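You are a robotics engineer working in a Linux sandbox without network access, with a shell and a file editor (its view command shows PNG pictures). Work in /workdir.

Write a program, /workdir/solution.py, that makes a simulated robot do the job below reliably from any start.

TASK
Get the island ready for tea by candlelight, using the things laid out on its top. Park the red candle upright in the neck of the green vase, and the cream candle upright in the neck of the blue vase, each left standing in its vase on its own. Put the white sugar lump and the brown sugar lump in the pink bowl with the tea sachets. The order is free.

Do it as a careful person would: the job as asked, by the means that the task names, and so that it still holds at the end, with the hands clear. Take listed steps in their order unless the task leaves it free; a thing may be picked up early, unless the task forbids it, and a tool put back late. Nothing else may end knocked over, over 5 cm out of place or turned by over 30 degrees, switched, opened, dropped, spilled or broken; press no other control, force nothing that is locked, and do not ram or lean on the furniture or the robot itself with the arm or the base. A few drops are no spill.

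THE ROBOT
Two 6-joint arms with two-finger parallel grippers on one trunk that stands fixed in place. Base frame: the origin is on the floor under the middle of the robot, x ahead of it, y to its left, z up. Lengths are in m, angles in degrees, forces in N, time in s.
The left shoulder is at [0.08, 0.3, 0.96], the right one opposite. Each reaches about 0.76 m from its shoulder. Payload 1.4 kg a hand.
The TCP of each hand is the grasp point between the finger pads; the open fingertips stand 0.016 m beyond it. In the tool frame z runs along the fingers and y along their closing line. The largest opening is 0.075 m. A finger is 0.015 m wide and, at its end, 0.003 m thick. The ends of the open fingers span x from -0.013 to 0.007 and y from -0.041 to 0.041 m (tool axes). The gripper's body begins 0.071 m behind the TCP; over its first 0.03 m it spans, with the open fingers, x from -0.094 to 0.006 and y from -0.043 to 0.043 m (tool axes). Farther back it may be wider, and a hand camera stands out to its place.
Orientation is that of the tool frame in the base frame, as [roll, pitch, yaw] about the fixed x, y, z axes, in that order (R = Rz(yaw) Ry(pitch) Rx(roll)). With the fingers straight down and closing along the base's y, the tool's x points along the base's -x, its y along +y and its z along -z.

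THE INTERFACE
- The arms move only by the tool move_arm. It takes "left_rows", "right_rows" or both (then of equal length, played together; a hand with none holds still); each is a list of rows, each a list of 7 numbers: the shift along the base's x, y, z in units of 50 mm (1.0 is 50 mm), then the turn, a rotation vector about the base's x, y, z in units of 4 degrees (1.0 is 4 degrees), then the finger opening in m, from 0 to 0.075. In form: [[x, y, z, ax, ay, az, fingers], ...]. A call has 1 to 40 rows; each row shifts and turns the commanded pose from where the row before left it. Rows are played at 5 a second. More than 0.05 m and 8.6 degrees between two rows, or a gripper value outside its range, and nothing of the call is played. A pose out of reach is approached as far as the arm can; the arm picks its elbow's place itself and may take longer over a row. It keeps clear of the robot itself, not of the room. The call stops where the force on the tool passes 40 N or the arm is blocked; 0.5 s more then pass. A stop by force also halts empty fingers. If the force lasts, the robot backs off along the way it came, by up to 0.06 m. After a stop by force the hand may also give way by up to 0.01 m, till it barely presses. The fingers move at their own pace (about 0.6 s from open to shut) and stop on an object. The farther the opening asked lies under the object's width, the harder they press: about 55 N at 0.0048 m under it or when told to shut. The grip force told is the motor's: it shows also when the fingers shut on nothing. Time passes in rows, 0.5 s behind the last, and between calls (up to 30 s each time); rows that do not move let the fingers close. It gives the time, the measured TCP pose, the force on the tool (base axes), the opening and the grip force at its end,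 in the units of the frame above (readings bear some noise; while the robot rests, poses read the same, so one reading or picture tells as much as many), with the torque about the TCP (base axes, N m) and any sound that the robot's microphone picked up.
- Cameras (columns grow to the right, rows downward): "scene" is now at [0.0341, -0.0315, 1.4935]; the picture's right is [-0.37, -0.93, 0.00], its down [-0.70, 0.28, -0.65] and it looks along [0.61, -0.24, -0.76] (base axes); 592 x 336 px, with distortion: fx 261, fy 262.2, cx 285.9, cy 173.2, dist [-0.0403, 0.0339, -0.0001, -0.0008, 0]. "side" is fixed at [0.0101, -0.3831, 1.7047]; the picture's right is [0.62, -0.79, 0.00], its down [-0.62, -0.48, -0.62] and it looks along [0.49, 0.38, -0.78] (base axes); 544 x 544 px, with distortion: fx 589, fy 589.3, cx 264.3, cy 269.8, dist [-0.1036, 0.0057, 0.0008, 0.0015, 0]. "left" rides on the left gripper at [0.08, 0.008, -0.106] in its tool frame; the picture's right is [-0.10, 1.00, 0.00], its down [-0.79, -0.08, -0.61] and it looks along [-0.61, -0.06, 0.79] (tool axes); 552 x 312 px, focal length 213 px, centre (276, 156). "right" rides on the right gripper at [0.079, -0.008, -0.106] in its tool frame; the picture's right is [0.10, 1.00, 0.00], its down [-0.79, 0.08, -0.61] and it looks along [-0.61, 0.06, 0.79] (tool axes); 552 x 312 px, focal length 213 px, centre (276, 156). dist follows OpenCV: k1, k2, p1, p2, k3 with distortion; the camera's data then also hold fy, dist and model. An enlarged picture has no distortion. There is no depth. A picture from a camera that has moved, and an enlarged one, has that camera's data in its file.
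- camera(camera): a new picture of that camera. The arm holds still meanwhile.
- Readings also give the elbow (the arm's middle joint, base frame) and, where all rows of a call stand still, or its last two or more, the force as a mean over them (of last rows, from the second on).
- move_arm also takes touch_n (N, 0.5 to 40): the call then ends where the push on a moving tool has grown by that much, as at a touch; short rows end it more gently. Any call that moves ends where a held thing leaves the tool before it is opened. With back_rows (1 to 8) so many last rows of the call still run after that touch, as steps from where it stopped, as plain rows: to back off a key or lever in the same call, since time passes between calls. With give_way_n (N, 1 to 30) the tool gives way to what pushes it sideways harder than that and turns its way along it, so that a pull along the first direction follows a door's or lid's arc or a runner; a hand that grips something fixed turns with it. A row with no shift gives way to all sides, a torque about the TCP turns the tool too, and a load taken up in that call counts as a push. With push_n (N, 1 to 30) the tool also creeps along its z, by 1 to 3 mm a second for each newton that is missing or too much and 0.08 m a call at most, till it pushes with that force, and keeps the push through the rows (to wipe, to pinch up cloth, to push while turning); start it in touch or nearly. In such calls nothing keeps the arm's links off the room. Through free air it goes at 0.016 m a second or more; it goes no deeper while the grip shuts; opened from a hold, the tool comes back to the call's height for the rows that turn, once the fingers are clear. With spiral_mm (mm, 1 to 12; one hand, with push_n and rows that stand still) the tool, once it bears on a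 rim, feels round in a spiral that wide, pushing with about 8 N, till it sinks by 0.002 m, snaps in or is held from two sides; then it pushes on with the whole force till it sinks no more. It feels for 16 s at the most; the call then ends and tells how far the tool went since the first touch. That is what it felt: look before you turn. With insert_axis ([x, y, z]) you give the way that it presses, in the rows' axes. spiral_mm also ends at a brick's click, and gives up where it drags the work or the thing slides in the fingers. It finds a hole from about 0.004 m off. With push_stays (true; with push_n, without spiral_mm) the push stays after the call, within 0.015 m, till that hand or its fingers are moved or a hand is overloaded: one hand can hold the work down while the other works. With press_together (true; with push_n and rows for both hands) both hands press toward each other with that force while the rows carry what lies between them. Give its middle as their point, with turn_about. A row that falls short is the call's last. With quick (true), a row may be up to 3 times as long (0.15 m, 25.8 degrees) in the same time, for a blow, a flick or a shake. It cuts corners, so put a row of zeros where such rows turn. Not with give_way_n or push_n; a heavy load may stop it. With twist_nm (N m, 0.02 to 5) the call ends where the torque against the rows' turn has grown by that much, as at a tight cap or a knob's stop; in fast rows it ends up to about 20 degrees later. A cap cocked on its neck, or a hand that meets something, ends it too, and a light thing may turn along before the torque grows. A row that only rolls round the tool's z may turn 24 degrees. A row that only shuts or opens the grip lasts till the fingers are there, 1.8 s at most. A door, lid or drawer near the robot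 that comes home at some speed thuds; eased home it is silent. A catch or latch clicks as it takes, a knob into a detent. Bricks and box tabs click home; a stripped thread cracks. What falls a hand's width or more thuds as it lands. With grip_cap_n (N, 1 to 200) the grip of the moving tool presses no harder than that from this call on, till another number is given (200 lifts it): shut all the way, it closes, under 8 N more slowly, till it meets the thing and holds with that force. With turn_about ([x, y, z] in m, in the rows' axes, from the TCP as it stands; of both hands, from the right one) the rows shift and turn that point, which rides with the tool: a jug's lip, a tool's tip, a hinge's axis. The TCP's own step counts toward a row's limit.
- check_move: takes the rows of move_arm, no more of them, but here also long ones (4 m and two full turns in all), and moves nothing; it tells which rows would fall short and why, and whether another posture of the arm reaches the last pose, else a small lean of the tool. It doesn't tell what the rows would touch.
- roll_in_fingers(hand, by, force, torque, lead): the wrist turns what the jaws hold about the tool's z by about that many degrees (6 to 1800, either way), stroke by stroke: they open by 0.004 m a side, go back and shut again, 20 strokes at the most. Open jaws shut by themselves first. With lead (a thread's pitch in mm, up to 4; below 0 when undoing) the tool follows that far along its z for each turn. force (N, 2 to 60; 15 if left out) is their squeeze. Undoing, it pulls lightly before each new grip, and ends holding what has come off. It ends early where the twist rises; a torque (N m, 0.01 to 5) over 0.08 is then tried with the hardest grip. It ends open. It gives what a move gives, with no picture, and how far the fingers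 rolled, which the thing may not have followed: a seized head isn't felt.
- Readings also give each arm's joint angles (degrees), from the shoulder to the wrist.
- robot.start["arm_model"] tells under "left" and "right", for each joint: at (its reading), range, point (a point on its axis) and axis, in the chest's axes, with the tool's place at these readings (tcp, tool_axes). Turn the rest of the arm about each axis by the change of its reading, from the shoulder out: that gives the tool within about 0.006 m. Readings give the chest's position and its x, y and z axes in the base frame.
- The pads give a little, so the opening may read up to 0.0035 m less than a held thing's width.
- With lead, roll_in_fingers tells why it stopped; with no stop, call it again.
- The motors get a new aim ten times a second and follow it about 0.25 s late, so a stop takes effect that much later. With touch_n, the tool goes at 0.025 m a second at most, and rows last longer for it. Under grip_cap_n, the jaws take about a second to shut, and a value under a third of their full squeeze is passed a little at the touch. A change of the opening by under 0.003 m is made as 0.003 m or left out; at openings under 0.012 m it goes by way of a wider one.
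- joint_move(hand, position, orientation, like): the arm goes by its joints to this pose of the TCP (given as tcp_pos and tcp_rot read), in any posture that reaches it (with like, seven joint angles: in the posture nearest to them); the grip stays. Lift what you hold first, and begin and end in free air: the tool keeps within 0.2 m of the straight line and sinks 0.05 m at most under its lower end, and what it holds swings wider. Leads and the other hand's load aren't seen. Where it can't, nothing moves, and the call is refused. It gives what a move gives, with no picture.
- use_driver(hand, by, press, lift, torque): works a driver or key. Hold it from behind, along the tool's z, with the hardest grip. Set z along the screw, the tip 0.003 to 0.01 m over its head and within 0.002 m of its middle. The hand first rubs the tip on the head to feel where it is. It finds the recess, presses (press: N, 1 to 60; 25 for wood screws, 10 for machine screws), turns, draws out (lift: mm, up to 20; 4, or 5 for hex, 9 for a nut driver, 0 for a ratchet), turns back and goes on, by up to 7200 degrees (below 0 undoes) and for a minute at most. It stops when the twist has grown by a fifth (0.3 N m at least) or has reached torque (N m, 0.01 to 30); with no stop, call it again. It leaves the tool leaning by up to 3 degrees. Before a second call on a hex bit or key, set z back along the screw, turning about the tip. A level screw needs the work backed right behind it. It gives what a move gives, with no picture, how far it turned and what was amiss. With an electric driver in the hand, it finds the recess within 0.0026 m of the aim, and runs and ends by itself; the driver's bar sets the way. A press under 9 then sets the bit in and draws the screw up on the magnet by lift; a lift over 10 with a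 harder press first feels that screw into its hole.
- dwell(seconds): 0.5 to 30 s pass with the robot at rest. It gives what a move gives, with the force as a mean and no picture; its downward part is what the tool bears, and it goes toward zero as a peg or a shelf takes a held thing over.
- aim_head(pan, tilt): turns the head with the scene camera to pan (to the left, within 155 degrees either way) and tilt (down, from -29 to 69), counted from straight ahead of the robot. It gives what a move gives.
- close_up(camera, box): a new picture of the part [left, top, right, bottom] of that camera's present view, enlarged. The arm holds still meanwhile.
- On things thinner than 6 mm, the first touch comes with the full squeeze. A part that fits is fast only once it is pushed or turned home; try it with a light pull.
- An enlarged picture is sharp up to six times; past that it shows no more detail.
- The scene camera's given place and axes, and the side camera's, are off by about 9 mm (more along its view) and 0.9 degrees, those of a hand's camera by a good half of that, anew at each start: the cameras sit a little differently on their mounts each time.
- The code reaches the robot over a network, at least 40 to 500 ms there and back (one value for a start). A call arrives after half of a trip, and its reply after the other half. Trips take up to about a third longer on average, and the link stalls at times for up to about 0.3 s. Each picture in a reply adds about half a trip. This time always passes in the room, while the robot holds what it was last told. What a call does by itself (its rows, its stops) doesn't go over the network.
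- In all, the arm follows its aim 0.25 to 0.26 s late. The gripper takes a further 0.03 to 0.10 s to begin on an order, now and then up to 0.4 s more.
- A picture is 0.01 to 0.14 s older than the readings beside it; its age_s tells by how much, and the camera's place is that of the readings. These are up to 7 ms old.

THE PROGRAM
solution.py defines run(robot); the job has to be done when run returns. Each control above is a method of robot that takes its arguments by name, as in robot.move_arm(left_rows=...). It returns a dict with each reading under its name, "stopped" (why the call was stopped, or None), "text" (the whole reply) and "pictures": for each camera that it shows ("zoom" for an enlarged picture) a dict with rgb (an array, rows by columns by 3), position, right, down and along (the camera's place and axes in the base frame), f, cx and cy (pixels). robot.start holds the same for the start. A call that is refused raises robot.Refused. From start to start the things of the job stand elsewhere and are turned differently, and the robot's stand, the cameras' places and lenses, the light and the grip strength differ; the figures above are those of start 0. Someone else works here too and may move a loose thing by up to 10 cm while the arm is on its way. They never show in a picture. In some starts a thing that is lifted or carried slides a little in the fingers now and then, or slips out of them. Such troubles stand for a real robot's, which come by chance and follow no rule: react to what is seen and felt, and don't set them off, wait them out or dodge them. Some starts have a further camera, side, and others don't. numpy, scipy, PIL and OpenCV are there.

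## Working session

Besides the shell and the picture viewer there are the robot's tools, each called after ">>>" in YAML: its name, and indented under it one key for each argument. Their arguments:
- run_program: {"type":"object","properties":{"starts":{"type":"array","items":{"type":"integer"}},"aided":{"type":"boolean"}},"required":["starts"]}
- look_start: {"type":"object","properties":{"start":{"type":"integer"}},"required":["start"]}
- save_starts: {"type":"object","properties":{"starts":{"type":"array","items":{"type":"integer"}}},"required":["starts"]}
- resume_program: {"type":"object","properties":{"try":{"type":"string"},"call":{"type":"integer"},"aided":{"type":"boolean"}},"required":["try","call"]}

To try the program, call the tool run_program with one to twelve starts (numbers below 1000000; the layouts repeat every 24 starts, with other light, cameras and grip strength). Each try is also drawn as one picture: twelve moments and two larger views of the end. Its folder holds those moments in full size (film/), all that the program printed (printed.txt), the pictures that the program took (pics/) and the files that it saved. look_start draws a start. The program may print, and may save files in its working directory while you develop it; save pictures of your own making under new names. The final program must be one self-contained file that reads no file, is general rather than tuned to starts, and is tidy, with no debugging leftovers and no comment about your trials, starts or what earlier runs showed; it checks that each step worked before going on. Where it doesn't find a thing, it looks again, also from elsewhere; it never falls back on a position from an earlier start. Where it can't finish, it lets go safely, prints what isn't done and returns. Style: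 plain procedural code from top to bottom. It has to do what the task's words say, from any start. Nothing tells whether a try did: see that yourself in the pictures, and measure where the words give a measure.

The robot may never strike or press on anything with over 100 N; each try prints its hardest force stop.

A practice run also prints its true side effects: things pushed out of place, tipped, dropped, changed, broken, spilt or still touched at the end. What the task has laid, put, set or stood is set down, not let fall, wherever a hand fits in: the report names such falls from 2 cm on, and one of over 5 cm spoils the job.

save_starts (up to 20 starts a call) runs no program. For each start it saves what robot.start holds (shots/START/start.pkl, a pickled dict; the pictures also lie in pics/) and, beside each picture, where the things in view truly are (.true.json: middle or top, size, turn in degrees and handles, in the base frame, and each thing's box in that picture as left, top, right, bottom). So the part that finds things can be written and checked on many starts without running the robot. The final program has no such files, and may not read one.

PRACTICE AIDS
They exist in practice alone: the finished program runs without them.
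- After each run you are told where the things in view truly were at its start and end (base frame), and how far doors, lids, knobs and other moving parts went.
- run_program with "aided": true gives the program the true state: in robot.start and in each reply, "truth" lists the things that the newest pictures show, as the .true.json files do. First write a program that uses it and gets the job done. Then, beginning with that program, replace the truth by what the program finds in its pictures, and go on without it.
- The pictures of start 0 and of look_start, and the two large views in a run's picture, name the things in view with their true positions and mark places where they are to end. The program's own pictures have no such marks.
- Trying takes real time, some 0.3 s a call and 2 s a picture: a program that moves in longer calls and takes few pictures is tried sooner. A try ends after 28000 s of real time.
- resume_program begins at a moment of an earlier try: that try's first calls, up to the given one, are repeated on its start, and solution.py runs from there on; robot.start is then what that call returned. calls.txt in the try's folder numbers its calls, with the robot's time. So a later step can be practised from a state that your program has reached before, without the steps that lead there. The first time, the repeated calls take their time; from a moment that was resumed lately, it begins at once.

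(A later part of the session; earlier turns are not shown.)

```bash
cd /workdir/runs/009_start0 && cp ../../main.py ../../dev/main_009.py && awk '/>> put_in_bowl/{f=1} f' log.txt | grep -v '   move' | sed 's/ cpu[0-9]*\]/]/; s/  */ /g' | cut -c1-250 | head -150
```

```text
[c69 t135] >> put_in_bowl right white lump
[c69 t135] route right to [ 17.3 60.5 27. 22.8 3.2 -13.9] clear [23.8 43.2 37.2 31.7 39.6 62.5 64.9 65.5 37.1] min 24 cpu 1.2
[c71 t149] >> review
[c72 t149] v34 scene f625 blue vase 0.86 at [555.2 47.9 909.9]; green vase 0.81 at [ 561.8 -243.3 910. ]; pink bowl 1.00 e[ 9.5 11.9]; red candle 1.00 e[ 7. 5.6 -0.3] yaw1; cream candle 0.99 e[5.1 5.9 0.3] yaw1 
[c73 t149] v35 right f213 pink bowl 0.81 e[ 9. 11.3] 
[c74 t152] glide asked [-0.3 1.7 4.9 -6.8 0.5 -0.5] miss [-0.6 -0.9 14. ] dq [-0.1 -2.1 2.3 -1.8 -0.2 0.1] lead [-0.2 0.5 0.2 -0.7 0.8 -0.3]
[c75 t154] glide asked [ 0.1 2.1 -2.3 1.8 0.2 -0.1] miss [ 1.9 -1.4 -0.2] dq [-0.1 0.5 -0.7 -0.1 0.3 -0.1] lead [-0.1 -0. 0.9 -0.6 0.5 -0.2]
[c76 t154] v36 right f213 pink bowl 0.55 e[ 9. 11.5] 
[c77 t154] v37 scene f1560 blue vase 1.00 at [554.8 47.6 909.9]; pink bowl 0.93 e[ 8.9 11.3] 
[c78 t156] glide asked [-0.1 0.6 2.1 -2.6 -0.4 -0.1] miss [ 0. -1.4 10.7] dq [-0. -1.2 0.9 -0.8 0.4 -0.2] lead [-0.2 -0.3 1.5 -1.4 0.1 -0.1]
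[c79 t158] glide asked [ 0. 1.2 -0.9 0.8 -0.4 0.2] miss [ 1. -1. 0.4] dq [-0. -1.2 3. -2.6 0.3 -0.2] lead [-0.2 0.9 -1.5 1.2 -0.2 0. ]
[c81 t162] glide asked [ 0.2 -5.9 0.2 6.4 -0.1 0.2] miss [ 2.5 -1.5 -15.9] dq [-0.1 1.7 -0.8 0.4 0.1 -0.2] lead [ 0. -1.2 -0. 0.3 -0.1 0.2]
[c82 t162] v38 right f213 pink bowl 0.63 e[ 8.8 11.4] MISSED white lump 0.35
[c82 t162] route right to [-70. -15. 75. 75. 0. 0.] clear [ 17.7 35.9 60.5 75.3 99. 184.4 197.9 142.3 61.3] min 18 cpu 1.1
[c85 t173] v39 scene f1560 blue vase 1.00 at [554.9 47.4 909.9]; pink bowl 0.92 e[ 8.7 11. ]; white lump 0.70 e[ 0.6 12.3 7.5] yaw-9 
[c85 t173] >> fetch
[c85 t173] >> review
[c86 t173] v40 scene f625 blue vase 0.87 at [554.9 47.3 909.9]; green vase 0.90 at [ 560.8 -243.8 910. ]; pink bowl 0.99 e[ 8.8 10.8]; red candle 1.00 e[ 6.5 5.4 -0.3] yaw1; cream candle 0.99 e[4.9 5.6 0.3] yaw1; white lump 0.57 e[ 0.9 12.1 7.4] yaw-
[c86 t173] plan_bowl left [-53. 3.3 75. ] [-25.7 4.5 40. ] 1.79
[c86 t173] plan_bowl right [-22. 25.8 76.6] [ 27.4 19.5 -10.8] 0.30
[c86 t173] plan_pick brown lump ('right', array([ 2.7, -0. , 11.8]), 'tool z', array([-17.4, 0. , -98.5]), 'q', array([ 5.3, 14.1, 99.5, 56.5, 1.2, 6.7])) cpu 0.3
[c86 t173] >> pick right brown lump
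[c87 t176] route right to [ 5.4 12.2 88.2 69.7 1.2 6.8] clear [ 51.2 69. 86.2 101.7 114.7 124.5 121.2 93. 54.7] min 48 cpu 0.0
[c88 t181] >> review
[c89 t181] v41 scene f625 blue vase 0.86 e[5. 7.1]; green vase 0.86 e[10.7 6.1]; pink bowl 0.99 e[ 8.9 10.5]; red candle 1.00 e[ 6.6 5.3 -0.3] yaw1; cream candle 0.99 e[5. 5.5 0.3] yaw1; brown lump 1.00 e[ 9.6 2.3 -0. ] yaw3 MISSED white lump 0.40
[c90 t181] v42 right f213 blue vase 0.88 e[5. 7.1]; green vase 1.00 e[10.8 6. ]; pink bowl 1.00 e[ 9. 10.5]; red candle 1.00 e[ 6.6 5.2 -0.3] yaw1; cream candle 0.89 e[5.1 5.5 0.3] yaw1; brown lump 0.95 e[ 9.6 2.3 -0. ] yaw2 
[c91 t181] v43 right f489 red candle 1.00 e[ 6.7 5.3 -0.3] yaw1; brown lump 0.97 e[ 9.7 2.3 -0. ] yaw1 
[c92 t184] glide asked [ 0.4 1.1 8.1 -7.9 0.9 1.1] miss [-1.5 -1.1 -0.9] dq [-0.1 0.2 0. 0.3 0.1 -0.4] lead [ 0.3 0.2 0.8 -0.5 0.5 0.5]
[c93 t184] v44 right f644 brown lump 0.75 e[ 9.7 2.4 -0. ] yaw1 
[c94 t186] glide asked [-0.1 0.4 2.8 -3.5 -0.1 0.2] miss [-0.6 -1.2 -0.8] dq [-0.1 -0.2 0.4 -0.3 0.1 -0.1] lead [ 0.3 0.3 0.5 -0.1 0.4 0.4]
[c95 t186] v45 right f714 brown lump 0.75 e[ 9.7 2.4 -0. ] yaw1 
[c96 t188] glide asked [-0. 0.7 1.6 -1.9 -0. 0.2] miss [-1.1 -0.7 0.9] dq [-0.1 -0.1 -0.1 0.4 0. -0. ] lead [ 0.2 0.2 0.9 -0.6 0.4 0.3]
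[c98 t193] glide asked [ 0.1 -1.8 -11.4 13.2 0. 0.1] miss [ -0.3 -0. -12.3] dq [ 0. 1.6 0.9 -0.6 0. -0.1] lead [ 0.2 -1.2 -0. 0.2 0.3 0.4]
[c98 t193] >> deliver right brown lump
[c98 t193] plan_bowl right [-37.7 3.8 77.6] [ 0.1 22.4 3.9] 0.31
[c98 t193] >> put_in_bowl right brown lump
[c98 t193] route right to [22. 56.3 32.4 25.2 20.2 12.6] clear [44.3 40. 37.4 32.1 31.8 36.8 31.7 47.6 41.5] min 28 cpu 1.2
[c100 t205] >> review
[c101 t205] v46 scene f625 blue vase 0.87 e[5.1 7.3]; pink bowl 1.00 e[ 9.1 10.7]; red candle 1.00 e[ 6.7 5.4 -0.3] yaw1; cream candle 0.99 e[5.2 5.6 0.3] yaw1 
[c102 t205] v47 right f213 pink bowl 0.83 e[ 8.7 11.3]; white lump 0.62 e[ 9. 11.4 1.3] yaw-9 
[c103 t208] glide asked [-1.1 1.8 3.7 -6.2 0.1 0.5] miss [-0.5 -2.6 6.6] dq [-0.2 -1.2 1.3 -0.7 -0. 0.3] lead [-0.1 0.6 0.7 -0.8 0.4 0.4]
[c104 t209] glide asked [ 0.2 1.2 -1.3 0.7 0. -0.3] miss [ 1.2 -1.7 -1.8] dq [-0.2 -0. 0.5 -0.6 0. 0.3] lead [ 0. 0.6 0.2 -0.1 0.4 0.1]
[c105 t209] v48 right f213 pink bowl 0.90 e[ 8.7 11.5] 
[c106 t209] v49 scene f1560 blue vase 1.00 e[4.6 7.8]; pink bowl 0.93 e[ 8.7 11.5] 
[c107 t211] glide asked [ 0. 1.3 0.7 -2. -0.4 -0.4] miss [-1.9 -1.7 0.3] dq [-0. -1. 1.8 -0.6 0.3 0.4] lead [-0. 0.9 -0.2 -0.2 0.1 -0.3]
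[c108 t213] glide asked [ 0. 1. -1.8 0.6 -0.3 -0.4] miss [ 0.4 -0.5 -3.2] dq [-0.1 0.4 -0.4 0.3 -0.1 -0.1] lead [ 0.1 0.5 0.2 -0.5 0.2 -0.1]
[c109 t214] glide asked [ 0.1 -0.4 0.4 -0.3 0.1 0.1] miss [ 0.3 -0. -2.7] dq [-0. 0.3 -0.2 0.1 -0. -0.1] lead [ 0.1 0.1 0.4 -0.6 0.2 -0. ]
[c110 t215] glide asked [ 0. -0.3 0.2 -0.1 0. 0.1] miss [1.2 0.8 0.3] dq [ 0. 0.3 -0.4 -0.2 -0. -0.1] lead [ 0. -0.2 0.8 -0.3 0.3 0. ]
[c112 t219] glide asked [ 0.7 -5. -1.7 6.8 0.7 0.4] miss [ 3.1 -1.8 -12. ] dq [-0.3 1.4 -0.6 0.1 -0.4 -0.4] lead [ 0.3 -1.5 0.9 -0.4 0.7 0.5]
[c113 t219] v50 right f213 pink bowl 0.86 e[ 8.6 11.5] MISSED brown lump 0.00
[c113 t219] route right to [-70. -15. 75. 75. 0. 0.] clear [ 20.8 54.2 47.7 60.3 119.8 170.2 135.2 92.5 56.4] min 21 cpu 1.2
[c116 t231] v51 scene f1560 blue vase 1.00 at [554.6 47.8 909.9]; pink bowl 0.92 e[ 8.5 11.5]; white lump 0.83 e[ 9.1 11.6 1.1] yaw-9 MISSED brown lump 0.33
[c116 t231] >> fetch
[c116 t231] >> review
[c117 t231] v52 scene f625 blue vase 0.87 at [554.6 47.7 909.9]; green vase 0.90 at [ 560.5 -243.2 909.9]; pink bowl 0.98 e[ 8.6 11.4]; red candle 1.00 e[ 6.5 5.9 -0.3] yaw1; cream candle 0.99 e[4.9 6.2 0.3] yaw1; white lump 0.53 e[ 9.2 11.5 1.1] yaw
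[c117 t231] plan_vase left [-46.2 11.5] 8 0.30
[c117 t231] plan_vase left [-48.6 9.4] 11 0.31
[c117 t231] plan_vase left [-45. 7.7] 13 0.33
[c117 t231] plan_vase left [-48.9 6.2] 15 0.37
[c117 t231] plan_vase right [6.6 0. ] 5 0.06
[c117 t231] plan_vase right [6.3 0. ] 5 0.06
[c117 t231] plan_vase right [6.7 0. ] 6 0.08
[c117 t231] plan_vase right [6.7 0. ] 9 0.14
[c117 t231] plan_vase right [6.2 0. ] 11 0.20
[c117 t231] plan_vase right [6.8 0. ] 13 0.26
[c117 t231] plan_vase right [6.5 0. ] 15 0.33
[c117 t231] plan_spot right [ 422.2 -356.2] -262 0.14
[c117 t231] plan_pick red candle ('right', array([ 4.8, -0. , 9.1]), 'tool z', array([-38.3, 0. , -92.4]), 'q', array([21.8, 33.7, 72.7, 52.4, 7.7, 19.2])) cpu 0.9
[c117 t231] >> pick right red candle
[c118 t234] route right to [22.4 31.8 62.3 64.8 7.9 19.7] clear [ 53.4 65.5 81.4 102. 122.8 113.8 44.5 46.4 38.8] min 39 cpu 1.2
[c119 t242] >> review
[c120 t242] v53 scene f625 blue vase 0.87 e[4.6 7.7]; green vase 1.00 e[10.5 6.8]; pink bowl 1.00 e[ 8.6 11.4]; red candle 1.00 e[ 6.5 5.9 -0.3] yaw1; cream candle 0.99 e[4.9 6.2 0.3] yaw1; white lump 0.54 e[ 9.2 11.5 1.1] yaw-9 MISSED brown lump 0.0
[c121 t242] v54 right f213 blue vase 0.92 e[4.4 7.5]; green vase 0.94 e[10.3 6.4]; pink bowl 0.94 e[ 8.5 11. ]; red candle 1.00 e[ 6.3 5.7 -0.3] yaw1; cream candle 1.00 e[4.8 6. 0.2] yaw1 MISSED brown lump 0.00; white lump 0.36
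[c122 t242] v55 right f304 blue vase 0.74 e[4.4 7.5]; green vase 0.85 e[10.3 6.3]; pink bowl 1.00 e[ 8.5 11. ]; red candle 1.00 e[ 6.2 5.7 -0.3] yaw1; cream candle 1.00 e[4.8 5.9 0.2] yaw1 
[c123 t247] glide asked [-0.1 0.3 8. -7.9 0.2 0.1] miss [-0.9 0.2 2.1] dq [-0. -0.4 0.1 0. -0.2 -0. ] lead [ 0.1 0.2 0.8 -0.6 0.6 0.3]
[c124 t247] v56 right f304 green vase 0.93 e[10.3 6.3]; red candle 0.99 e[ 6.3 5.7 -0.4] yaw1; cream candle 1.00 e[4.8 5.9 0.2] yaw1 
[c125 t249] glide asked [-0.3 1. 2.4 -3.2 0.1 -0.3] miss [-2. -0.4 0.5] dq [ 0.1 -0.4 0.5 -0. 0.1 0.2] lead [-0. 0.4 0.7 -0.6 0.4 0.1]
[c126 t250] glide asked [-0.1 0.4 -0.5 0. -0.1 -0.2] miss [-1.8 -0.7 -4. ] dq [ 0. 0.2 0.5 -0. 0.1 0.1] lead [-0.1 0.2 0.2 -0.6 0.3 -0.1]
[c127 t251] glide asked [-0. -0.2 -0.5 0. -0.1 -0.1] miss [ 0.7 0.4 -1.9] dq [ 0. 0.3 -0.1 -0.1 0.1 0.2] lead [-0.1 -0.1 0.3 -0.5 0.2 -0.3]
[c128 t252] glide asked [-0. -0.3 0.1 0.1 -0.1 -0.2] miss [ 0.7 0.4 -1.8] dq [ 0. 0.3 -0.1 -0.1 0.1 0.2] lead [-0.1 -0.4 0.4 -0.3 0.1 -0.4]
[c129 t254] glide asked [-0. -0.3 0.1 0.1 -0.1 -0.2] miss [ 1. 0.2 -1.6] dq [ 0. 0.3 -0.1 -0.2 0.1 -0.1] lead [-0.2 -0.7 0.5 -0.2 0. -0.3]
[c130 t254] v57 right f304 red candle 0.98 e[ 6.3 5.8 -0.4] yaw1; cream candle 0.68 e[4.9 6. 0.2] yaw1 
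[c131 t256] glide asked [-0.4 0. 1.8 -1.8 -0.1 -0. ] miss [-1.5 -0.8 0.1] dq [ 0. -0.3 0.5 -0.1 0.1 -0.5] lead [-0.3 -0.6 0.5 -0.2 -0. 0.2]
[c132 t257] glide asked [-0. 0.3 -0.5 0.1 -0.1 0.5] miss [-1.3 -1.7 -0.6] dq [-0.2 -0.2 0.5 -0. -0.1 -0.3] lead [-0.2 -0.4 -0. -0.2 0.1 0.4]
[c133 t258] glide asked [ 0.2 0.2 -0.5 0. 0.1 0.3] miss [-0.1 -0.6 1.1] dq [-0.1 -0.2 0.1 -0. -0.1 -0.1] lead [-0.1 -0.1 -0.1 -0.1 0.2 0.5]
[c135 t262] glide asked [ 0.6 -2. -10.4 12.4 0.2 0.5] miss [ 0.9 -1.9 -9.4] dq [-0.3 1. 0.3 -0.2 -0.2 -0.1] lead [ 0.2 -1.1 -0.6 0.3 0.2 0.3]
[c135 t262] >> deliver right red candle
[c136 t262] v58 right f299 blue vase 0.61 e[4.4 7.5]; green vase 0.85 e[10.3 6.3]; pink bowl 1.00 e[ 8.5 11. ]; red candle 0.98 e[6.5 5.1 1.5] yaw1 tilt est1.0 true1; cream candle 0.99 e[4.8 6. 0.2] yaw1 
[c136 t262] plan_vase right [-49.4 4.7] 13 3.43
[c136 t262] >> set_down right red candle
[c136 t262] plan_vase left [-47.3 13. ] 7 12.54
[c136 t262] plan_vase left [-47.1 13. ] 4 7.24
[c136 t262] plan_vase left [-47. 13.] 7 4.17
[c136 t262] plan_vase left [-47. 11.6] 8 0.30
[c136 t262] plan_vase left [-49.6 9.5] 10 0.31
[c136 t262] plan_vase left [-49. 7.8] 13 0.33
[c136 t262] plan_vase left [-47.3 6.2] 15 0.37
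[c136 t262] plan_vase right [6.9 0. ] 6 0.06
[c136 t262] plan_vase right [6.1 0. ] 5 0.06
[c136 t262] plan_vase right [6.4 0. ] 6 0.08
[c136 t262] plan_vase right [6.6 0. ] 9 0.14
[c136 t262] plan_vase right [7.1 0. ] 11 0.20
[c136 t262] plan_vase right [6.5 0. ] 13 0.26
[c136 t262] plan_vase right [6.3 0. ] 15 0.33
[c136 t262] plan_spot right [ 425.1 -243.6] -99 0.14
[c136 t262] route right to [ 4.6 18.1 84. 72. -22. -74.7] clear [35.4 43.6 45.4 41.9 41.8 40.6 47.9 51.1 45.2] min 35 cpu 1.3
[c138 t274] >> review
[c139 t274] v59 scene f625 blue vase 0.86 e[4.4 7.6]; green vase 0.86 e[10.2 6.4]; pink bowl 1.00 e[ 8.5 11. ]; red candle 1.00 e[6.8 3.4 2.5] yaw2 tilt est1.0 true1; cream candle 0.99 e[4.9 6.1 0.2] yaw1 MISSED brown lump 0.00; white lump 0.43
[c140 t274] v60 right f298 red candle 0.96 e[7.6 4. 0.8] yaw1 tilt est2.1 true1; cream candle 0.51 e[4.8 6.1 0.2] yaw1 
[c141 t274] v61 right f213 green vase 0.78 e[10.2 6.4]; red candle 0.96 e[ 7.8 3.8 -0.5] yaw1 tilt est1.9 true1; cream candle 0.55 e[4.8 6. 0.2] yaw1 
[c142 t279] glide asked [-0.6 -1.6 9.1 -8.6 -1.6 -0.9] miss [-1.5 -0.9 1.3] dq [-0.1 -0.5 0.3 0.1 -0.1 -0.4] lead [-0.2 -1.1 0.7 -0.7 -0.6 -0.1]
[c143 t279] v62 scene f1550 red candle 1.00 e[8.2 3.1 2. ] yaw1 tilt est-0.6 true1 
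[c144 t281] glide asked [ 0.5 0.9 1.9 -2.6 0.6 0.5] miss [0.6 0.1 5.7] dq [-0.2 -0.8 -0.1 0.2 -0.6 -0.6] lead [ 0.1 -0.3 0.8 -0.9 0. 0.5]
[c145 t282] glide asked [ 0.2 0.8 0.1 -0.2 0.6 0.6] miss [ 1. -0.3 3.3] dq [-0.1 -0.7 0.2 -0.4 -0.1 0.2] lead [ 0.2 0.4 0.6 -0.5 0.1 0.4]
[c146 t284] glide asked [ 0.1 0.7 -0.2 0.4 0.1 -0.2] miss [ 1.1 -0.3 2.5] dq [-0. -0.5 0.1 -0.4 0.1 0.2] lead [ 0.2 0.9 0.5 -0.1 -0. 0.2]
[c147 t285] glide asked [ 0. 0.5 -0.1 0.4 -0.1 -0.2] miss [ 0.8 -0.1 1.8] dq [ 0.2 -0.3 0. -0.2 0.5 0.2] lead [ 0. 1.3 0.5 0.1 -0.5 -0. ]
[c148 t286] glide asked [-0.2 0.3 -0. 0.2 -0.5 -0.2] miss [ 0.9 -0.5 1.7] dq [ 0.1 0. -0.5 0.3 0.3 -0. ] lead [-0. 1.2 1. -0.3 -0.8 -0. ]
[c150 t291] glide asked [ -1.9 -0.9 -12.2 13.9 -0.2 -2. ] miss [ -2.7 2.6 -12.4] dq [ 0.3 1.6 0.6 0.1 -0.2 0. ] lead [-0.3 -0.4 0.2 -0.1 -0.5 -0.1]
[c151 t291] v63 right f354 red candle 1.00 e[6. 2.2 0. ] yaw1 
[c151 t291] >> fetch
[c151 t291] >> review
[c152 t291] v64 scene f625 blue vase 0.86 e[4.3 7.8]; green vase 0.88 e[10.2 6.7]; pink bowl 0.96 e[ 8.6 11.3]; red candle 1.00 e[8.1 2.7 0. ] yaw2; cream candle 1.00 e[4.9 6.3 0.2] yaw1; white lump 0.47 e[ 9.3 11.4 1.1] yaw-9 MISSED brown lump 0.00
[c152 t291] plan_vase left [-47.9 11.5] 8 0.30
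[c152 t291] plan_vase left [-46.8 9.4] 11 0.31
[c152 t291] plan_vase left [-49.4 7.7] 14 0.33
[c152 t291] plan_vase left [-48.7 6.1] 15 0.37
[c152 t291] plan_vase right [6.5 0. ] 6 0.06
[c152 t291] plan_vase right [7. 0.] 5 0.06
[c152 t291] plan_vase right [7. 0.] 6 0.08
[c152 t291] plan_vase right [6.6 0. ] 9 0.14
[c152 t291] plan_vase right [5.5 0. ] 11 0.20
[c152 t291] plan_vase right [5.6 0. ] 13 0.26
[c152 t291] plan_vase right [6.4 0. ] 15 0.33
[c152 t291] plan_pick red candle ('right', array([67.9, 0. , 8.4]), 'tool z', array([ -8.7, 0. , -99.6]), 'q', array([-11.3, 18.9, 95.2, 66.1, -5. , 88.1])) cpu 0.5
[c152 t291] >> pick right red candle
[c153 t293] route right to [-11.8 18.1 82.6 79.5 -5. 87.6] clear [31.3 40.7 43.2 62. 62.4 60.1 63.6 66.2 48.8] min 31 cpu 1.2
[c155 t305] >> review
[c156 t305] v65 scene f625 blue vase 0.88 e[4.4 7.8]; green vase 0.90 e[10.2 6.6]; pink bowl 0.98 e[ 8.6 11.2]; red candle 1.00 e[8.3 2.6 0. ] yaw2; cream candle 0.99 e[4.9 6.3 0.2] yaw1; white lump 0.53 e[ 9.4 11.3 1. ] yaw-9 MISSED brown lump 0.00
[c157 t305] v66 right f213 red candle 1.00 e[8.2 2.9 0.1] yaw2 
[c158 t305] v67 right f304 red candle 1.00 e[8.2 2.9 0.1] yaw2 
[c159 t308] glide asked [-0.3 0.4 8.7 -7.9 0.2 0.4] miss [-1.8 -1.7 0.2] dq [-0.3 0. -0.1 0.4 0.1 -0.3] lead [-0.2 0.1 0.9 -0.3 0.4 0.5]
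[c160 t308] v68 right f304 red candle 1.00 e[8.2 3. 0.1] yaw2 
[c161 t310] glide asked [ 0.2 0.3 3.1 -3.7 -0.2 0.2] miss [-1.4 -1.9 -0. ] dq [-0.3 0.1 -0.2 0.5 0.1 -0.2] lead [-0.1 -0. 1.1 -0.7 0.2 0.5]
[c162 t311] glide asked [ 0.3 -0.1 0.2 -0.5 -0.1 0.2] miss [-1. -1.2 -3.2] dq [-0.2 0. 0.7 -0.5 0. 0.1] lead [ 0.1 -0. 0.4 -0.2 0.2 0.4]
[c163 t312] glide asked [ 0.2 -0. -0.7 0.5 -0. -0.1] miss [-1.8 -0.6 -3. ] dq [-0.1 0. 0.7 -0.3 0. 0.2] lead [ 0.3 -0.1 -0.2 0.1 0.2 0.2]
[c164 t314] glide asked [ 0.1 -0. -0.7 0.3 -0. -0.2] miss [ 0.3 -0.4 0. ] dq [-0. 0. -0.1 0. 0. 0.1] lead [ 0.3 -0.1 -0.1 0.1 0.2 0.1]
[c165 t314] v69 right f304 red candle 1.00 e[8.2 3. 0.1] yaw2 
[c166 t315] glide asked [-0. 0.2 2.1 -2.3 -0.2 -0.3] miss [ 1.8 -1.2 3.8] dq [-0.1 -0.2 -0.6 0.3 0.1 0. ] lead [ 0.1 0.1 0.6 -0.2 -0. -0.2]
[c167 t316] glide asked [ 0.1 0.2 0.6 -0.3 -0.1 -0. ] miss [-0.3 0. 1. ] dq [ 0. -0.3 0.1 -0. 0.1 0.1] lead [ 0.1 0.3 0.5 -0.2 -0.1 -0.3]
[c169 t321] glide asked [ -0.4 -0.8 -12.6 13.4 0. -0.4] miss [-1.9 2.6 -9.3] dq [ 0.3 0.9 1. -0.3 -0. 0.1] lead [-0.2 -0.6 -0.4 0.2 -0.2 -0.3]
```

```bash
cd /workdir; ls; ls runs; wc -l main.py dev/debug.py
```

```text
dev
main.py
pics
runs
shots
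solution.py
start0
003_start0
004_start0
005_start24
005_start48
005_start72
006_start0
007_start0
008_start0
009_start0
 1326 main.py
  127 dev/debug.py
 1453 total
```

```bash
cd /workdir; sed -n 1,470p main.py
```

```text
"""Stand two candles in their vases and put two sugar lumps in the tea bowl.

The things are found by colour and their known outlines are fitted to the pictures.  The same fits
calibrate the cameras and the arms' joints, so that all motion is planned on true poses.  A thing
that no hand can take straight to its goal is first laid down where one can.
"""
from types import SimpleNamespace

import cv2
import numpy as np
from scipy.spatial.transform import Rotation

DEG = np.pi / 180
UP = np.array([0.0, 0.0, 1.0])
HANDS = ("left", "right")
OTHER = {"left": "right", "right": "left"}
SIDE = {"left": 1, "right": -1}
GOALS = {"white lump": "pink bowl", "brown lump": "pink bowl",
         "red candle": "green vase", "cream candle": "blue vase"}
THINGS = ("blue vase", "green vase", "pink bowl", "red candle", "cream candle", "white lump", "brown lump")


class Setback(Exception):
    """A step did not work out; the robot has to look again and plan anew."""


# ---------------------------------------------------------------- the arms

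UPPER_ARM, FOREARM, ELBOW_BEND, WRIST = 0.264, 0.2522, 13.76 * DEG, 0.0738
KNUCKLE_TO_TCP = np.array([0.0436, 0.0, 0.1666])
LOWEST = np.array([-140, -88, 17, -88, -84, -118]) * DEG
HIGHEST = np.array([140, 118, 175, 88, 84, 118]) * DEG
PARKED = {hand: np.array([70 * SIDE[hand], -15, 75, 75, 0, 0]) * DEG for hand in HANDS}
OPEN = 0.075
LENS = {hand: np.array([0.0794, 0.0078 * SIDE[hand], -0.1068]) for hand in HANDS}


def unit(v):
    return v / np.linalg.norm(v, axis=-1, keepdims=True)


def apply(R, v):
    return (R @ np.asarray(v)[..., None])[..., 0]


def inverse(R):
    return np.swapaxes(R, -1, -2)


def compose(outer, inner):
    """Poses are pairs of a place and a rotation."""
    return outer[0] + apply(outer[1], inner[0]), outer[1] @ inner[1]


def reverse(pose):
    return -apply(inverse(pose[1]), pose[0]), inverse(pose[1])


def turn(axis, angle):
    """Rotations about the x, y or z axis (0, 1, 2)."""
    angle = np.asarray(angle, float)
    R = np.zeros(angle.shape + (3, 3))
    i, j = (axis + 1) % 3, (axis + 2) % 3
    R[..., axis, axis] = 1
    R[..., i, i] = R[..., j, j] = np.cos(angle)
    R[..., j, i], R[..., i, j] = np.sin(angle), -np.sin(angle)
    return R


def spin(rotvec):
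    return Rotation.from_rotvec(np.reshape(rotvec, (-1, 3))).as_matrix().reshape(np.shape(rotvec) + (3,))


def frame(z, x):
    """The rotation whose z axis is z and whose x axis is as near to x as can be."""
    z, x = np.broadcast_arrays(unit(z), x)
    y = unit(np.cross(z, x))
    return np.stack([np.cross(y, z), y, z], -1)


def heading(angle):
    return turn(2, angle)[..., 0]


LENS_AXES = {hand: frame(np.array([-0.6087, -0.06 * SIDE[hand], 0.7911]), np.array([-0.098 * SIDE[hand], 0.9952, 0]))
             for hand in HANDS}


def shoulder(hand):
    return np.array([0.06, 0.3 * SIDE[hand], 0.96])


def chain(hand, q):
    """Forward kinematics: where the joints and the tool are for joint angles q."""
    plane = turn(2, q[..., 0])
    root = shoulder(hand) + 0.02 * plane[..., 0]
    elbow = root + UPPER_ARM * (plane @ turn(1, q[..., 1]))[..., 2]
    wrist = elbow + FOREARM * (plane @ turn(1, q[..., 1] + q[..., 2] - ELBOW_BEND))[..., 2]
    link = plane @ turn(1, q[..., 1:4].sum(-1))
    knuckle = wrist + WRIST * link[..., 2]
    R = link @ turn(0, q[..., 4]) @ turn(2, q[..., 5])
    return SimpleNamespace(root=root, elbow=elbow, wrist=wrist, knuckle=knuckle, link=link,
                           forearm=plane @ turn(1, q[..., 1] + q[..., 2]), p=knuckle + R @ KNUCKLE_TO_TCP, R=R)


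def solve(hand, p, R):
    """Inverse kinematics.  A pose too far away gives an overstretched elbow, which lies outside LOWEST."""
    knuckle = p - R @ KNUCKLE_TO_TCP - shoulder(hand)
    swing = np.arctan2(knuckle[..., 1], knuckle[..., 0])
    local = turn(2, -swing) @ R
    pitch = np.arctan2(local[..., 0, 2], local[..., 2, 2])
    out = np.hypot(knuckle[..., 0], knuckle[..., 1]) - 0.02 - WRIST * np.sin(pitch)
    high = knuckle[..., 2] - WRIST * np.cos(pitch)
    cosine = (out ** 2 + high ** 2 - UPPER_ARM ** 2 - FOREARM ** 2) / (2 * UPPER_ARM * FOREARM)
    bend = np.arccos(np.clip(cosine, -1, 1)) - np.clip(cosine - 1, 0, 2)
    lift = np.arctan2(out, high) - np.arctan2(FOREARM * np.sin(bend), UPPER_ARM + FOREARM * np.cos(bend))
    wrist = (pitch - lift - bend - ELBOW_BEND + np.pi) % (2 * np.pi) - np.pi
    return np.stack([swing, lift, bend + ELBOW_BEND, wrist, -np.arcsin(np.clip(local[..., 1, 2], -1, 1)),
                     np.arctan2(local[..., 1, 0], local[..., 1, 1])], -1)


def finger_balls():
    """Balls (x, y, z, radius) that fill the finger on the tool's +y side, y counted from its pad."""
    balls = []
    for z, back, thick in [(0.0145, -0.006, 0.003), (0.005, -0.013, 0.004), (-0.006, -0.022, 0.006),
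                           (-0.018, -0.031, 0.009), (-0.031, -0.044, 0.013), (-0.044, -0.061, 0.018),
                           (-0.058, -0.094, 0.022)]:
        front, r = 0.007 - 0.04 * z, thick / 2
        balls += [(x, r, z, r) for x in np.linspace(back + r, front - r, 2 + int((front - back) / 0.028))]
    return np.array(balls)


FINGER = finger_balls()
PALM = np.array([(x, y, -0.079, 0.017) for x in (-0.08, -0.044, -0.008) for y in (-0.032, 0, 0.032)]
                + [(-0.0436, 0, z, 0.032) for z in (-0.105, -0.14)] + [(-0.08, 0, -0.1, 0.018)]
                + [(x, 0, -0.117, 0.01) for x in (0.0, 0.02, 0.04, 0.06)])


def arm_balls(hand, q, width):
    """Balls that cover the hand and the forearm, fingers first: centres (..., n, 3) and radii (n)."""
    arm = chain(hand, q)
    finger = FINGER + [0, width / 2, 0, 0]
    tool = np.vstack([finger, finger * [1, -1, 1, 1], PALM, [0.088, 0.009 * SIDE[hand], -0.117, 0.02]])
    link = np.array([(0, 0, 0, 0.04), (-0.06, 0, 0, 0.038), (-0.045, 0, -0.045, 0.036), (0, 0, -WRIST, 0.044)])
    forearm = np.array([(0, 0, -back, 0.04) for back in (0.05, 0.1, 0.15, 0.2)] + [(0.04, 0, -0.245, 0.065)])
    parts = [(arm.p, arm.R, tool), (arm.knuckle, arm.link, link), (arm.wrist, arm.forearm, forearm)]
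    return (np.concatenate([p[..., None, :] + balls[:, :3] @ inverse(R) for p, R, balls in parts], -2),
            np.concatenate([balls[:, 3] for _, _, balls in parts]))


# ---------------------------------------------------------------- the things

TABLE = 0.91
VASE_PROFILE = np.array([(0, 0.03), (0.0485, 0.045), (0.113, 0.0227), (0.161, 0.0296)])
VASE_FLOOR, VASE_RIM = 0.004, 0.161
BOWL_RADIUS, BOWL_RIM, SACHET_TOP, TRAY_TOP = 0.084, 0.0725, 0.054, 0.016
CANDLE_FOOT, CANDLE_TAPER, CANDLE_TIP = -0.1065, 0.077, 0.108
THICKNESS = {"candle": 0.02, "lump": 0.016}
RESTING = {"vase": 0.0, "bowl": 0.0, "candle": 0.01, "lump": 0.007}


def lathe(profile):
    """Points on a body of revolution about z, from its (height, radius) pairs."""
    ring = heading(np.linspace(0, 2 * np.pi, 48, endpoint=False))
    return np.concatenate([radius * ring + height * UP for height, radius in profile])


# Each shape is a list of convex pieces.  A candle's x axis runs from its foot to its wick.
SHAPES = {"vase": [lathe(VASE_PROFILE[:3]), lathe(VASE_PROFILE[2:])],
          "bowl": [lathe([(0.039, 0.067), (BOWL_RIM, BOWL_RADIUS)])],
          "candle": [lathe([(CANDLE_FOOT, 0.01), (CANDLE_TAPER, 0.01), (CANDLE_TIP, 0.005)])[:, [2, 0, 1]]],
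          "lump": [np.array([(x, y, z) for x in (-0.0076, 0.0076) for y in (-0.0076, 0.0076) for z in (-0.0068, 0.0068)])]}
LOAD_BALLS = {"candle": np.array([(x, 0, 0, 0.011) for x in np.linspace(-0.1, 0.105, 11)]),
              "lump": np.array([(0, 0, 0, 0.01)])}
FINGERTIP = np.array([(x, y, z) for z, back, front, thick in [(0.016, -0.005, 0.006, 0.0024), (-0.012, -0.026, 0.007, 0.0066)]
                      for x in (back, front) for y in (0, thick)])


def kind(name):
    return name.split()[1]


def shape_of(w, name):
    if kind(name) == "fingers":
        tip = FINGERTIP + [0, w.width[name.split()[0]] / 2, 0]
        return [tip, tip * [1, -1, 1]]
    return SHAPES[kind(name)]


def segment_gap(P, a, b):
    along = np.clip((P - a) @ (b - a) / ((b - a) @ (b - a)), 0, 1)
    return np.linalg.norm(P - a - along[..., None] * (b - a), axis=-1)


def column_gap(beside, above):
    return np.hypot(np.maximum(beside, 0), np.maximum(above, 0)) + np.minimum(np.maximum(beside, above), 0)


def gap_to(w, name, P):
    """Distance from points P to the surface of a thing; the bowl counts with its sachets and its tray."""
    p, R = thing_pose(w, name)
    if kind(name) == "lump":
        return np.linalg.norm(P - p, axis=-1) - 0.011
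    if kind(name) == "candle":
        return segment_gap(P, p - 0.099 * R[:, 0], p + 0.105 * R[:, 0]) - 0.01
    r, h = np.hypot(P[..., 0] - p[0], P[..., 1] - p[1]), P[..., 2] - p[2]
    if kind(name) == "vase":
        return column_gap(r - np.interp(h, *VASE_PROFILE.T), h - VASE_RIM)
    wall = segment_gap(np.stack([r, h], -1), np.array([0.066, 0.04]), np.array([BOWL_RADIUS - 0.002, BOWL_RIM - 0.002]))
    return np.minimum(wall - 0.002, np.minimum(column_gap(r - 0.06, h - SACHET_TOP), column_gap(r - 0.125, h - TRAY_TOP)))


# ---------------------------------------------------------------- what the robot believes
# One Gaussian holds it all, six numbers a slot: the errors of the cameras' mounts, the joints' fixed
# offsets and their play, and the pose of each thing (in the tool's frame while it is held).

SLOT = {name: slice(6 * k, 6 * k + 6) for k, name in enumerate(
    ["scene mount"] + [f"{hand} {part}" for hand in HANDS for part in ("mount", "offset", "play")] + list(THINGS))}
PLAY = 0.35 * DEG


def new_world(robot):
    size = 6 * len(SLOT)
    w = SimpleNamespace(robot=robot, x=np.zeros(size), cov=np.zeros((size, size)), turned={}, holder={}, read={},
                        width={}, grip=dict.fromkeys(HANDS, OPEN), wood={}, head=None, room=None, last_seen={},
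                        placed=set(), random=np.random.default_rng(0))
    reset_slot(w, "scene mount", 0, [0.008, 0.008, 0.016] + [0.8 * DEG] * 3)
    for hand in HANDS:
        reset_slot(w, hand + " mount", 0, [0.004, 0.004, 0.01] + [0.5 * DEG] * 3)
        reset_slot(w, hand + " offset", 0, np.array([1.5, 1.2, 1.5, 2.5, 2.5, 2.5]) * DEG)
        reset_slot(w, hand + " play", 0, [PLAY] * 6)
    take_readings(w, robot.start)
    w.aim = dict(w.read)
    return w


def reset_slot(w, name, mean, spread):
    slot = SLOT[name]
    w.x[slot] = mean
    w.cov[slot, :] = w.cov[:, slot] = 0
    w.cov[slot, slot] = np.diag(np.square(spread))


def loosen(w, name, spread):
    w.cov[SLOT[name], SLOT[name]] += np.diag(np.square(spread))


def believe(w, name, p, R, spread, holder=None):
    reset_slot(w, name, np.r_[p, 0, 0, 0], spread)
    w.turned[name], w.holder[name] = R, holder


def believe_on_table(w, name, xy, yaw, spread, yaw_spread):
    turnable = kind(name) in THICKNESS
    believe(w, name, [xy[0], xy[1], TABLE + RESTING[kind(name)]], turn(2, yaw),
            [spread, spread, 0.0003, 0, 0, yaw_spread * turnable])


def forget(w, name):
    del w.turned[name], w.holder[name]
    w.placed.discard(name)


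def lose(w, name):
    w.last_seen[name] = place_of(w, name)
    forget(w, name)


def set_joint_reading(w, hand, q):
    """Take a new joint reading; the farther the arm has moved, the less is known of its play and its load."""
    moved = np.linalg.norm(q - w.read.get(hand, q))
    slot, keep = SLOT[hand + " play"], np.exp(-moved / 0.6)
    w.x[slot] *= keep
    w.cov[slot, :] *= keep
    w.cov[:, slot] *= keep
    loosen(w, hand + " play", [PLAY * np.sqrt(1 - keep ** 2)] * 6)
    if load_of(w, hand):
        loosen(w, load_of(w, hand), np.sqrt(1 - keep) * np.array([0.002, 0.0002, 0.002, 0.4 * DEG, 2.5 * DEG, 0.4 * DEG]))
    w.read[hand] = q


def take_readings(w, reply):
    for hand in HANDS:
        R = Rotation.from_euler("xyz", reply[hand + "_tcp_rot"], degrees=True).as_matrix()
        set_joint_reading(w, hand, solve(hand, np.array(reply[hand + "_tcp_pos"]), R))
        w.width[hand] = reply[hand + "_gripper_width"]


def load_of(w, hand):
    return next((name for name, holder in w.holder.items() if holder == hand), None)


def joint_error(w, hand, x=None):
    x = w.x if x is None else x
    return x[..., SLOT[hand + " offset"]] + x[..., SLOT[hand + " play"]]


def joints(w, hand, x=None):
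    return w.read[hand] + joint_error(w, hand, x)


def tool_pose(w, hand, x=None):
    arm = chain(hand, joints(w, hand, x))
    return arm.p, arm.R


def own_pose(w, name, x=None):
    """A thing's pose in the frame that carries it: the base's, or the tool's while it is held."""
    slot = (w.x if x is None else x)[..., SLOT[name]]
    return slot[..., :3].copy(), spin(slot[..., 3:]) @ w.turned[name]


def thing_pose(w, name, x=None):
    if kind(name) == "fingers":
        return tool_pose(w, name.split()[0], x)
    return compose(tool_pose(w, w.holder[name], x), own_pose(w, name, x)) if w.holder[name] else own_pose(w, name, x)


def place_of(w, name):
    return thing_pose(w, name)[0]


def work_middle(w):
    places = [place_of(w, name) for name in w.turned if kind(name) == "vase"]
    return np.mean(places, 0) if places else np.array([0.55, 0, TABLE])


def points_of(w, name):
    p, R = thing_pose(w, name)
    return p + np.concatenate(shape_of(w, name)) @ R.T


def camera_pose(w, view, x=None):
    if view.camera == "scene":
        at, axes = view.at, view.axes
    else:
        arm = chain(view.camera, joints(w, view.camera, x))
        at, axes = arm.p + arm.R @ LENS[view.camera], arm.R @ LENS_AXES[view.camera]
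    mount = (w.x if x is None else x)[..., SLOT[view.camera + " mount"]]
    return at + apply(axes, mount[..., :3]), axes @ spin(mount[..., 3:])


# ---------------------------------------------------------------- pictures

USUAL_WOOD = np.array([0.19, -0.07, 4.85])


def tones_of(rgb):
    """Log red/green, log blue/green and log brightness."""
    logs = np.log(cv2.GaussianBlur(rgb.astype(np.float32), (0, 0), 0.8) + 8)
    return np.stack([logs[..., 0] - logs[..., 1], logs[..., 2] - logs[..., 1], logs.mean(-1)], -1)


def ramp(value, zero, one):
    return np.clip((value - zero) / (one - zero), 0, 1)


def likeness(tones, colour):
    """How much pixels look like a colour, from 0 to 1; their tones are counted from those of the table top."""
    a, b, light = tones[..., 0], tones[..., 1], tones[..., 2]
    if colour == "red":
        return ramp(a, 0.2, 0.45) * ramp(a + b, 0.1, 0.3)
    if colour == "blue":
        return ramp(a, -0.15, -0.3) * ramp(b - a, 0.45, 0.6) * ramp(b, 0.15, 0.26)
    if colour == "green":
        return ramp(a, -0.19, -0.27) * ramp(b + 0.5 * a, 0.06, -0.02)
    if colour == "pink":
        glaze = ramp(a + 2 * b, 0.06, 0.14) * ramp(b, 0, 0.06) * ramp(light, -0.7, -0.4) * ramp(a, -0.21, -0.15)
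        return np.maximum(glaze, ramp(a, 0.45, 0.6))
    if colour == "brown":
        return ramp(b + 0.3 * a, -0.09, -0.19) * ramp(a, -0.05, 0.05)
    if colour == "wood":
        return ramp(a + b, -0.075, -0.02) * ramp(abs(a), 0.17, 0.11) * ramp(light, -1.1, -0.8)
    if colour == "black":
        return ramp(light, -0.55, -0.95) * ramp(a, 0.2, 0.05)
    return ramp(a, -0.04, -0.1) * ramp(a, -0.33, -0.26) * ramp(b, 0.26, 0.18) * ramp(light, -0.15, 0.25)


def colour_of(name):
    return "black" if kind(name) == "fingers" else name.split()[0]


def view_of(camera, picture):
    return SimpleNamespace(camera=camera, at=np.array(picture["position"]), f=picture["f"],
                           axes=frame(np.array(picture["along"]), np.array(picture["right"])),
                           centre=np.array([picture["cx"], picture["cy"]]), size=np.array(picture["rgb"].shape[1::-1]))


def project(w, view, P, x=None):
    at, axes = camera_pose(w, view, x)
    local = (P - at[..., None, :]) @ axes
    return view.centre + view.f * local[..., :2] / np.maximum(local[..., 2:], 0.01)


def unproject(w, view, pixels, height):
    """Where the rays through some pixels meet a level plane; far away for rays that point upward."""
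    at, axes = camera_pose(w, view)
    rays = np.concatenate([(pixels - view.centre) / view.f, np.ones(pixels.shape[:-1] + (1,))], -1) @ axes.T
    return at + rays * (height - at[2]) / np.minimum(rays[..., 2:], -1e-3)


def in_view(view, pixels, border=4):
    return ((pixels > border) & (pixels < view.size - 1 - border)).all(-1)


def sample(image, pixels):
    flat = pixels.reshape(len(pixels), -1, 2).astype(np.float32)
    values = cv2.remap(image, flat[..., 0], flat[..., 1], cv2.INTER_LINEAR, borderMode=cv2.BORDER_REPLICATE)
    return values.reshape(pixels.shape[:-1] + image.shape[2:])


def wide_view(w, camera):
    return w.head if camera == "scene" else view_of(camera, w.robot.start["pictures"][camera])


def take_picture(w, camera, points=None, margin=8):
    """A picture of all that the camera sees, or enlarged to the given points and a margin in pixels."""
    wide = wide_view(w, camera)
    low, high = np.zeros(2), wide.size
    if points is not None:
        pixels = np.clip(project(w, wide, points), 0, wide.size)
        half = wide.size * np.clip(((np.ptp(pixels, axis=0) / 2 + margin) / wide.size).max(), 1 / 12, 1 / 2)
        middle = np.clip((pixels.min(0) + pixels.max(0)) / 2, half, wide.size - half)
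        low, high = middle - half, middle + half
    box = [int(round(v)) for v in (*low, *high)]
    picture = w.robot.close_up(camera=camera, box=box)["pictures"]["zoom"]
    view = view_of(camera, picture)
    if camera != "scene":
        R = view.axes @ LENS_AXES[camera].T
        set_joint_reading(w, camera, solve(camera, view.at - R @ LENS[camera], R))
    tones = tones_of(picture["rgb"])
    view.tones = (tones - wood_tones(w, view, tones)).astype(np.float32)
    return view


def wood_tones(w, view, tones):
    """The table top's tones in this camera, which stand in for a white balance."""
    pixels = np.stack(np.meshgrid(np.arange(0, view.size[0], 4), np.arange(0, view.size[1], 4)), -1).reshape(-1, 2)
    spots, found = unproject(w, view, pixels, TABLE), tones[pixels[:, 1], pixels[:, 0]]
    last = w.wood.get(view.camera, USUAL_WOOD)
    change = found - last
    woody = (abs(change[:, :2]) < 0.11).all(1) & (abs(change[:, 2]) < 0.7) & (abs(change[:, 0] + change[:, 1]) < 0.12)
    woody &= np.linalg.norm(spots - work_middle(w), axis=1) < 0.22 if w.room is None else room_at(w, spots) > 0.02
    if woody.mean() > 0.02:
        w.wood[view.camera] = np.median(found[woody], 0)
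    return w.wood.get(view.camera, USUAL_WOOD)


def aim_head(w, pan, tilt):
    take_readings(w, w.robot.aim_head(pan=float(pan), tilt=float(tilt)))
    w.head = view_of("scene", w.robot.camera(camera="scene")["pictures"]["scene"])


MAP_ORIGIN, MAP_STEP, MAP_CELLS = np.array([0.1, -1.0]), 0.005, (200, 400)


def silhouettes(w, view):
    """The pixels that the known things take up."""
    mask = np.zeros(view.size[::-1], np.uint8)
    for name in w.turned:
        p, R = thing_pose(w, name)
        for piece in shape_of(w, name):
            pixels = project(w, view, p + piece @ R.T)
            if abs(pixels).max() < 3000:
                cv2.fillConvexPoly(mask, cv2.convexHull(pixels.round().astype(np.int32)), 1)
    return cv2.dilate(mask, np.ones((5, 5), np.uint8)) > 0


def map_table(w):
    """Map how far each spot of the wooden top lies from its edge, the hob, the tray and anything unknown."""
```

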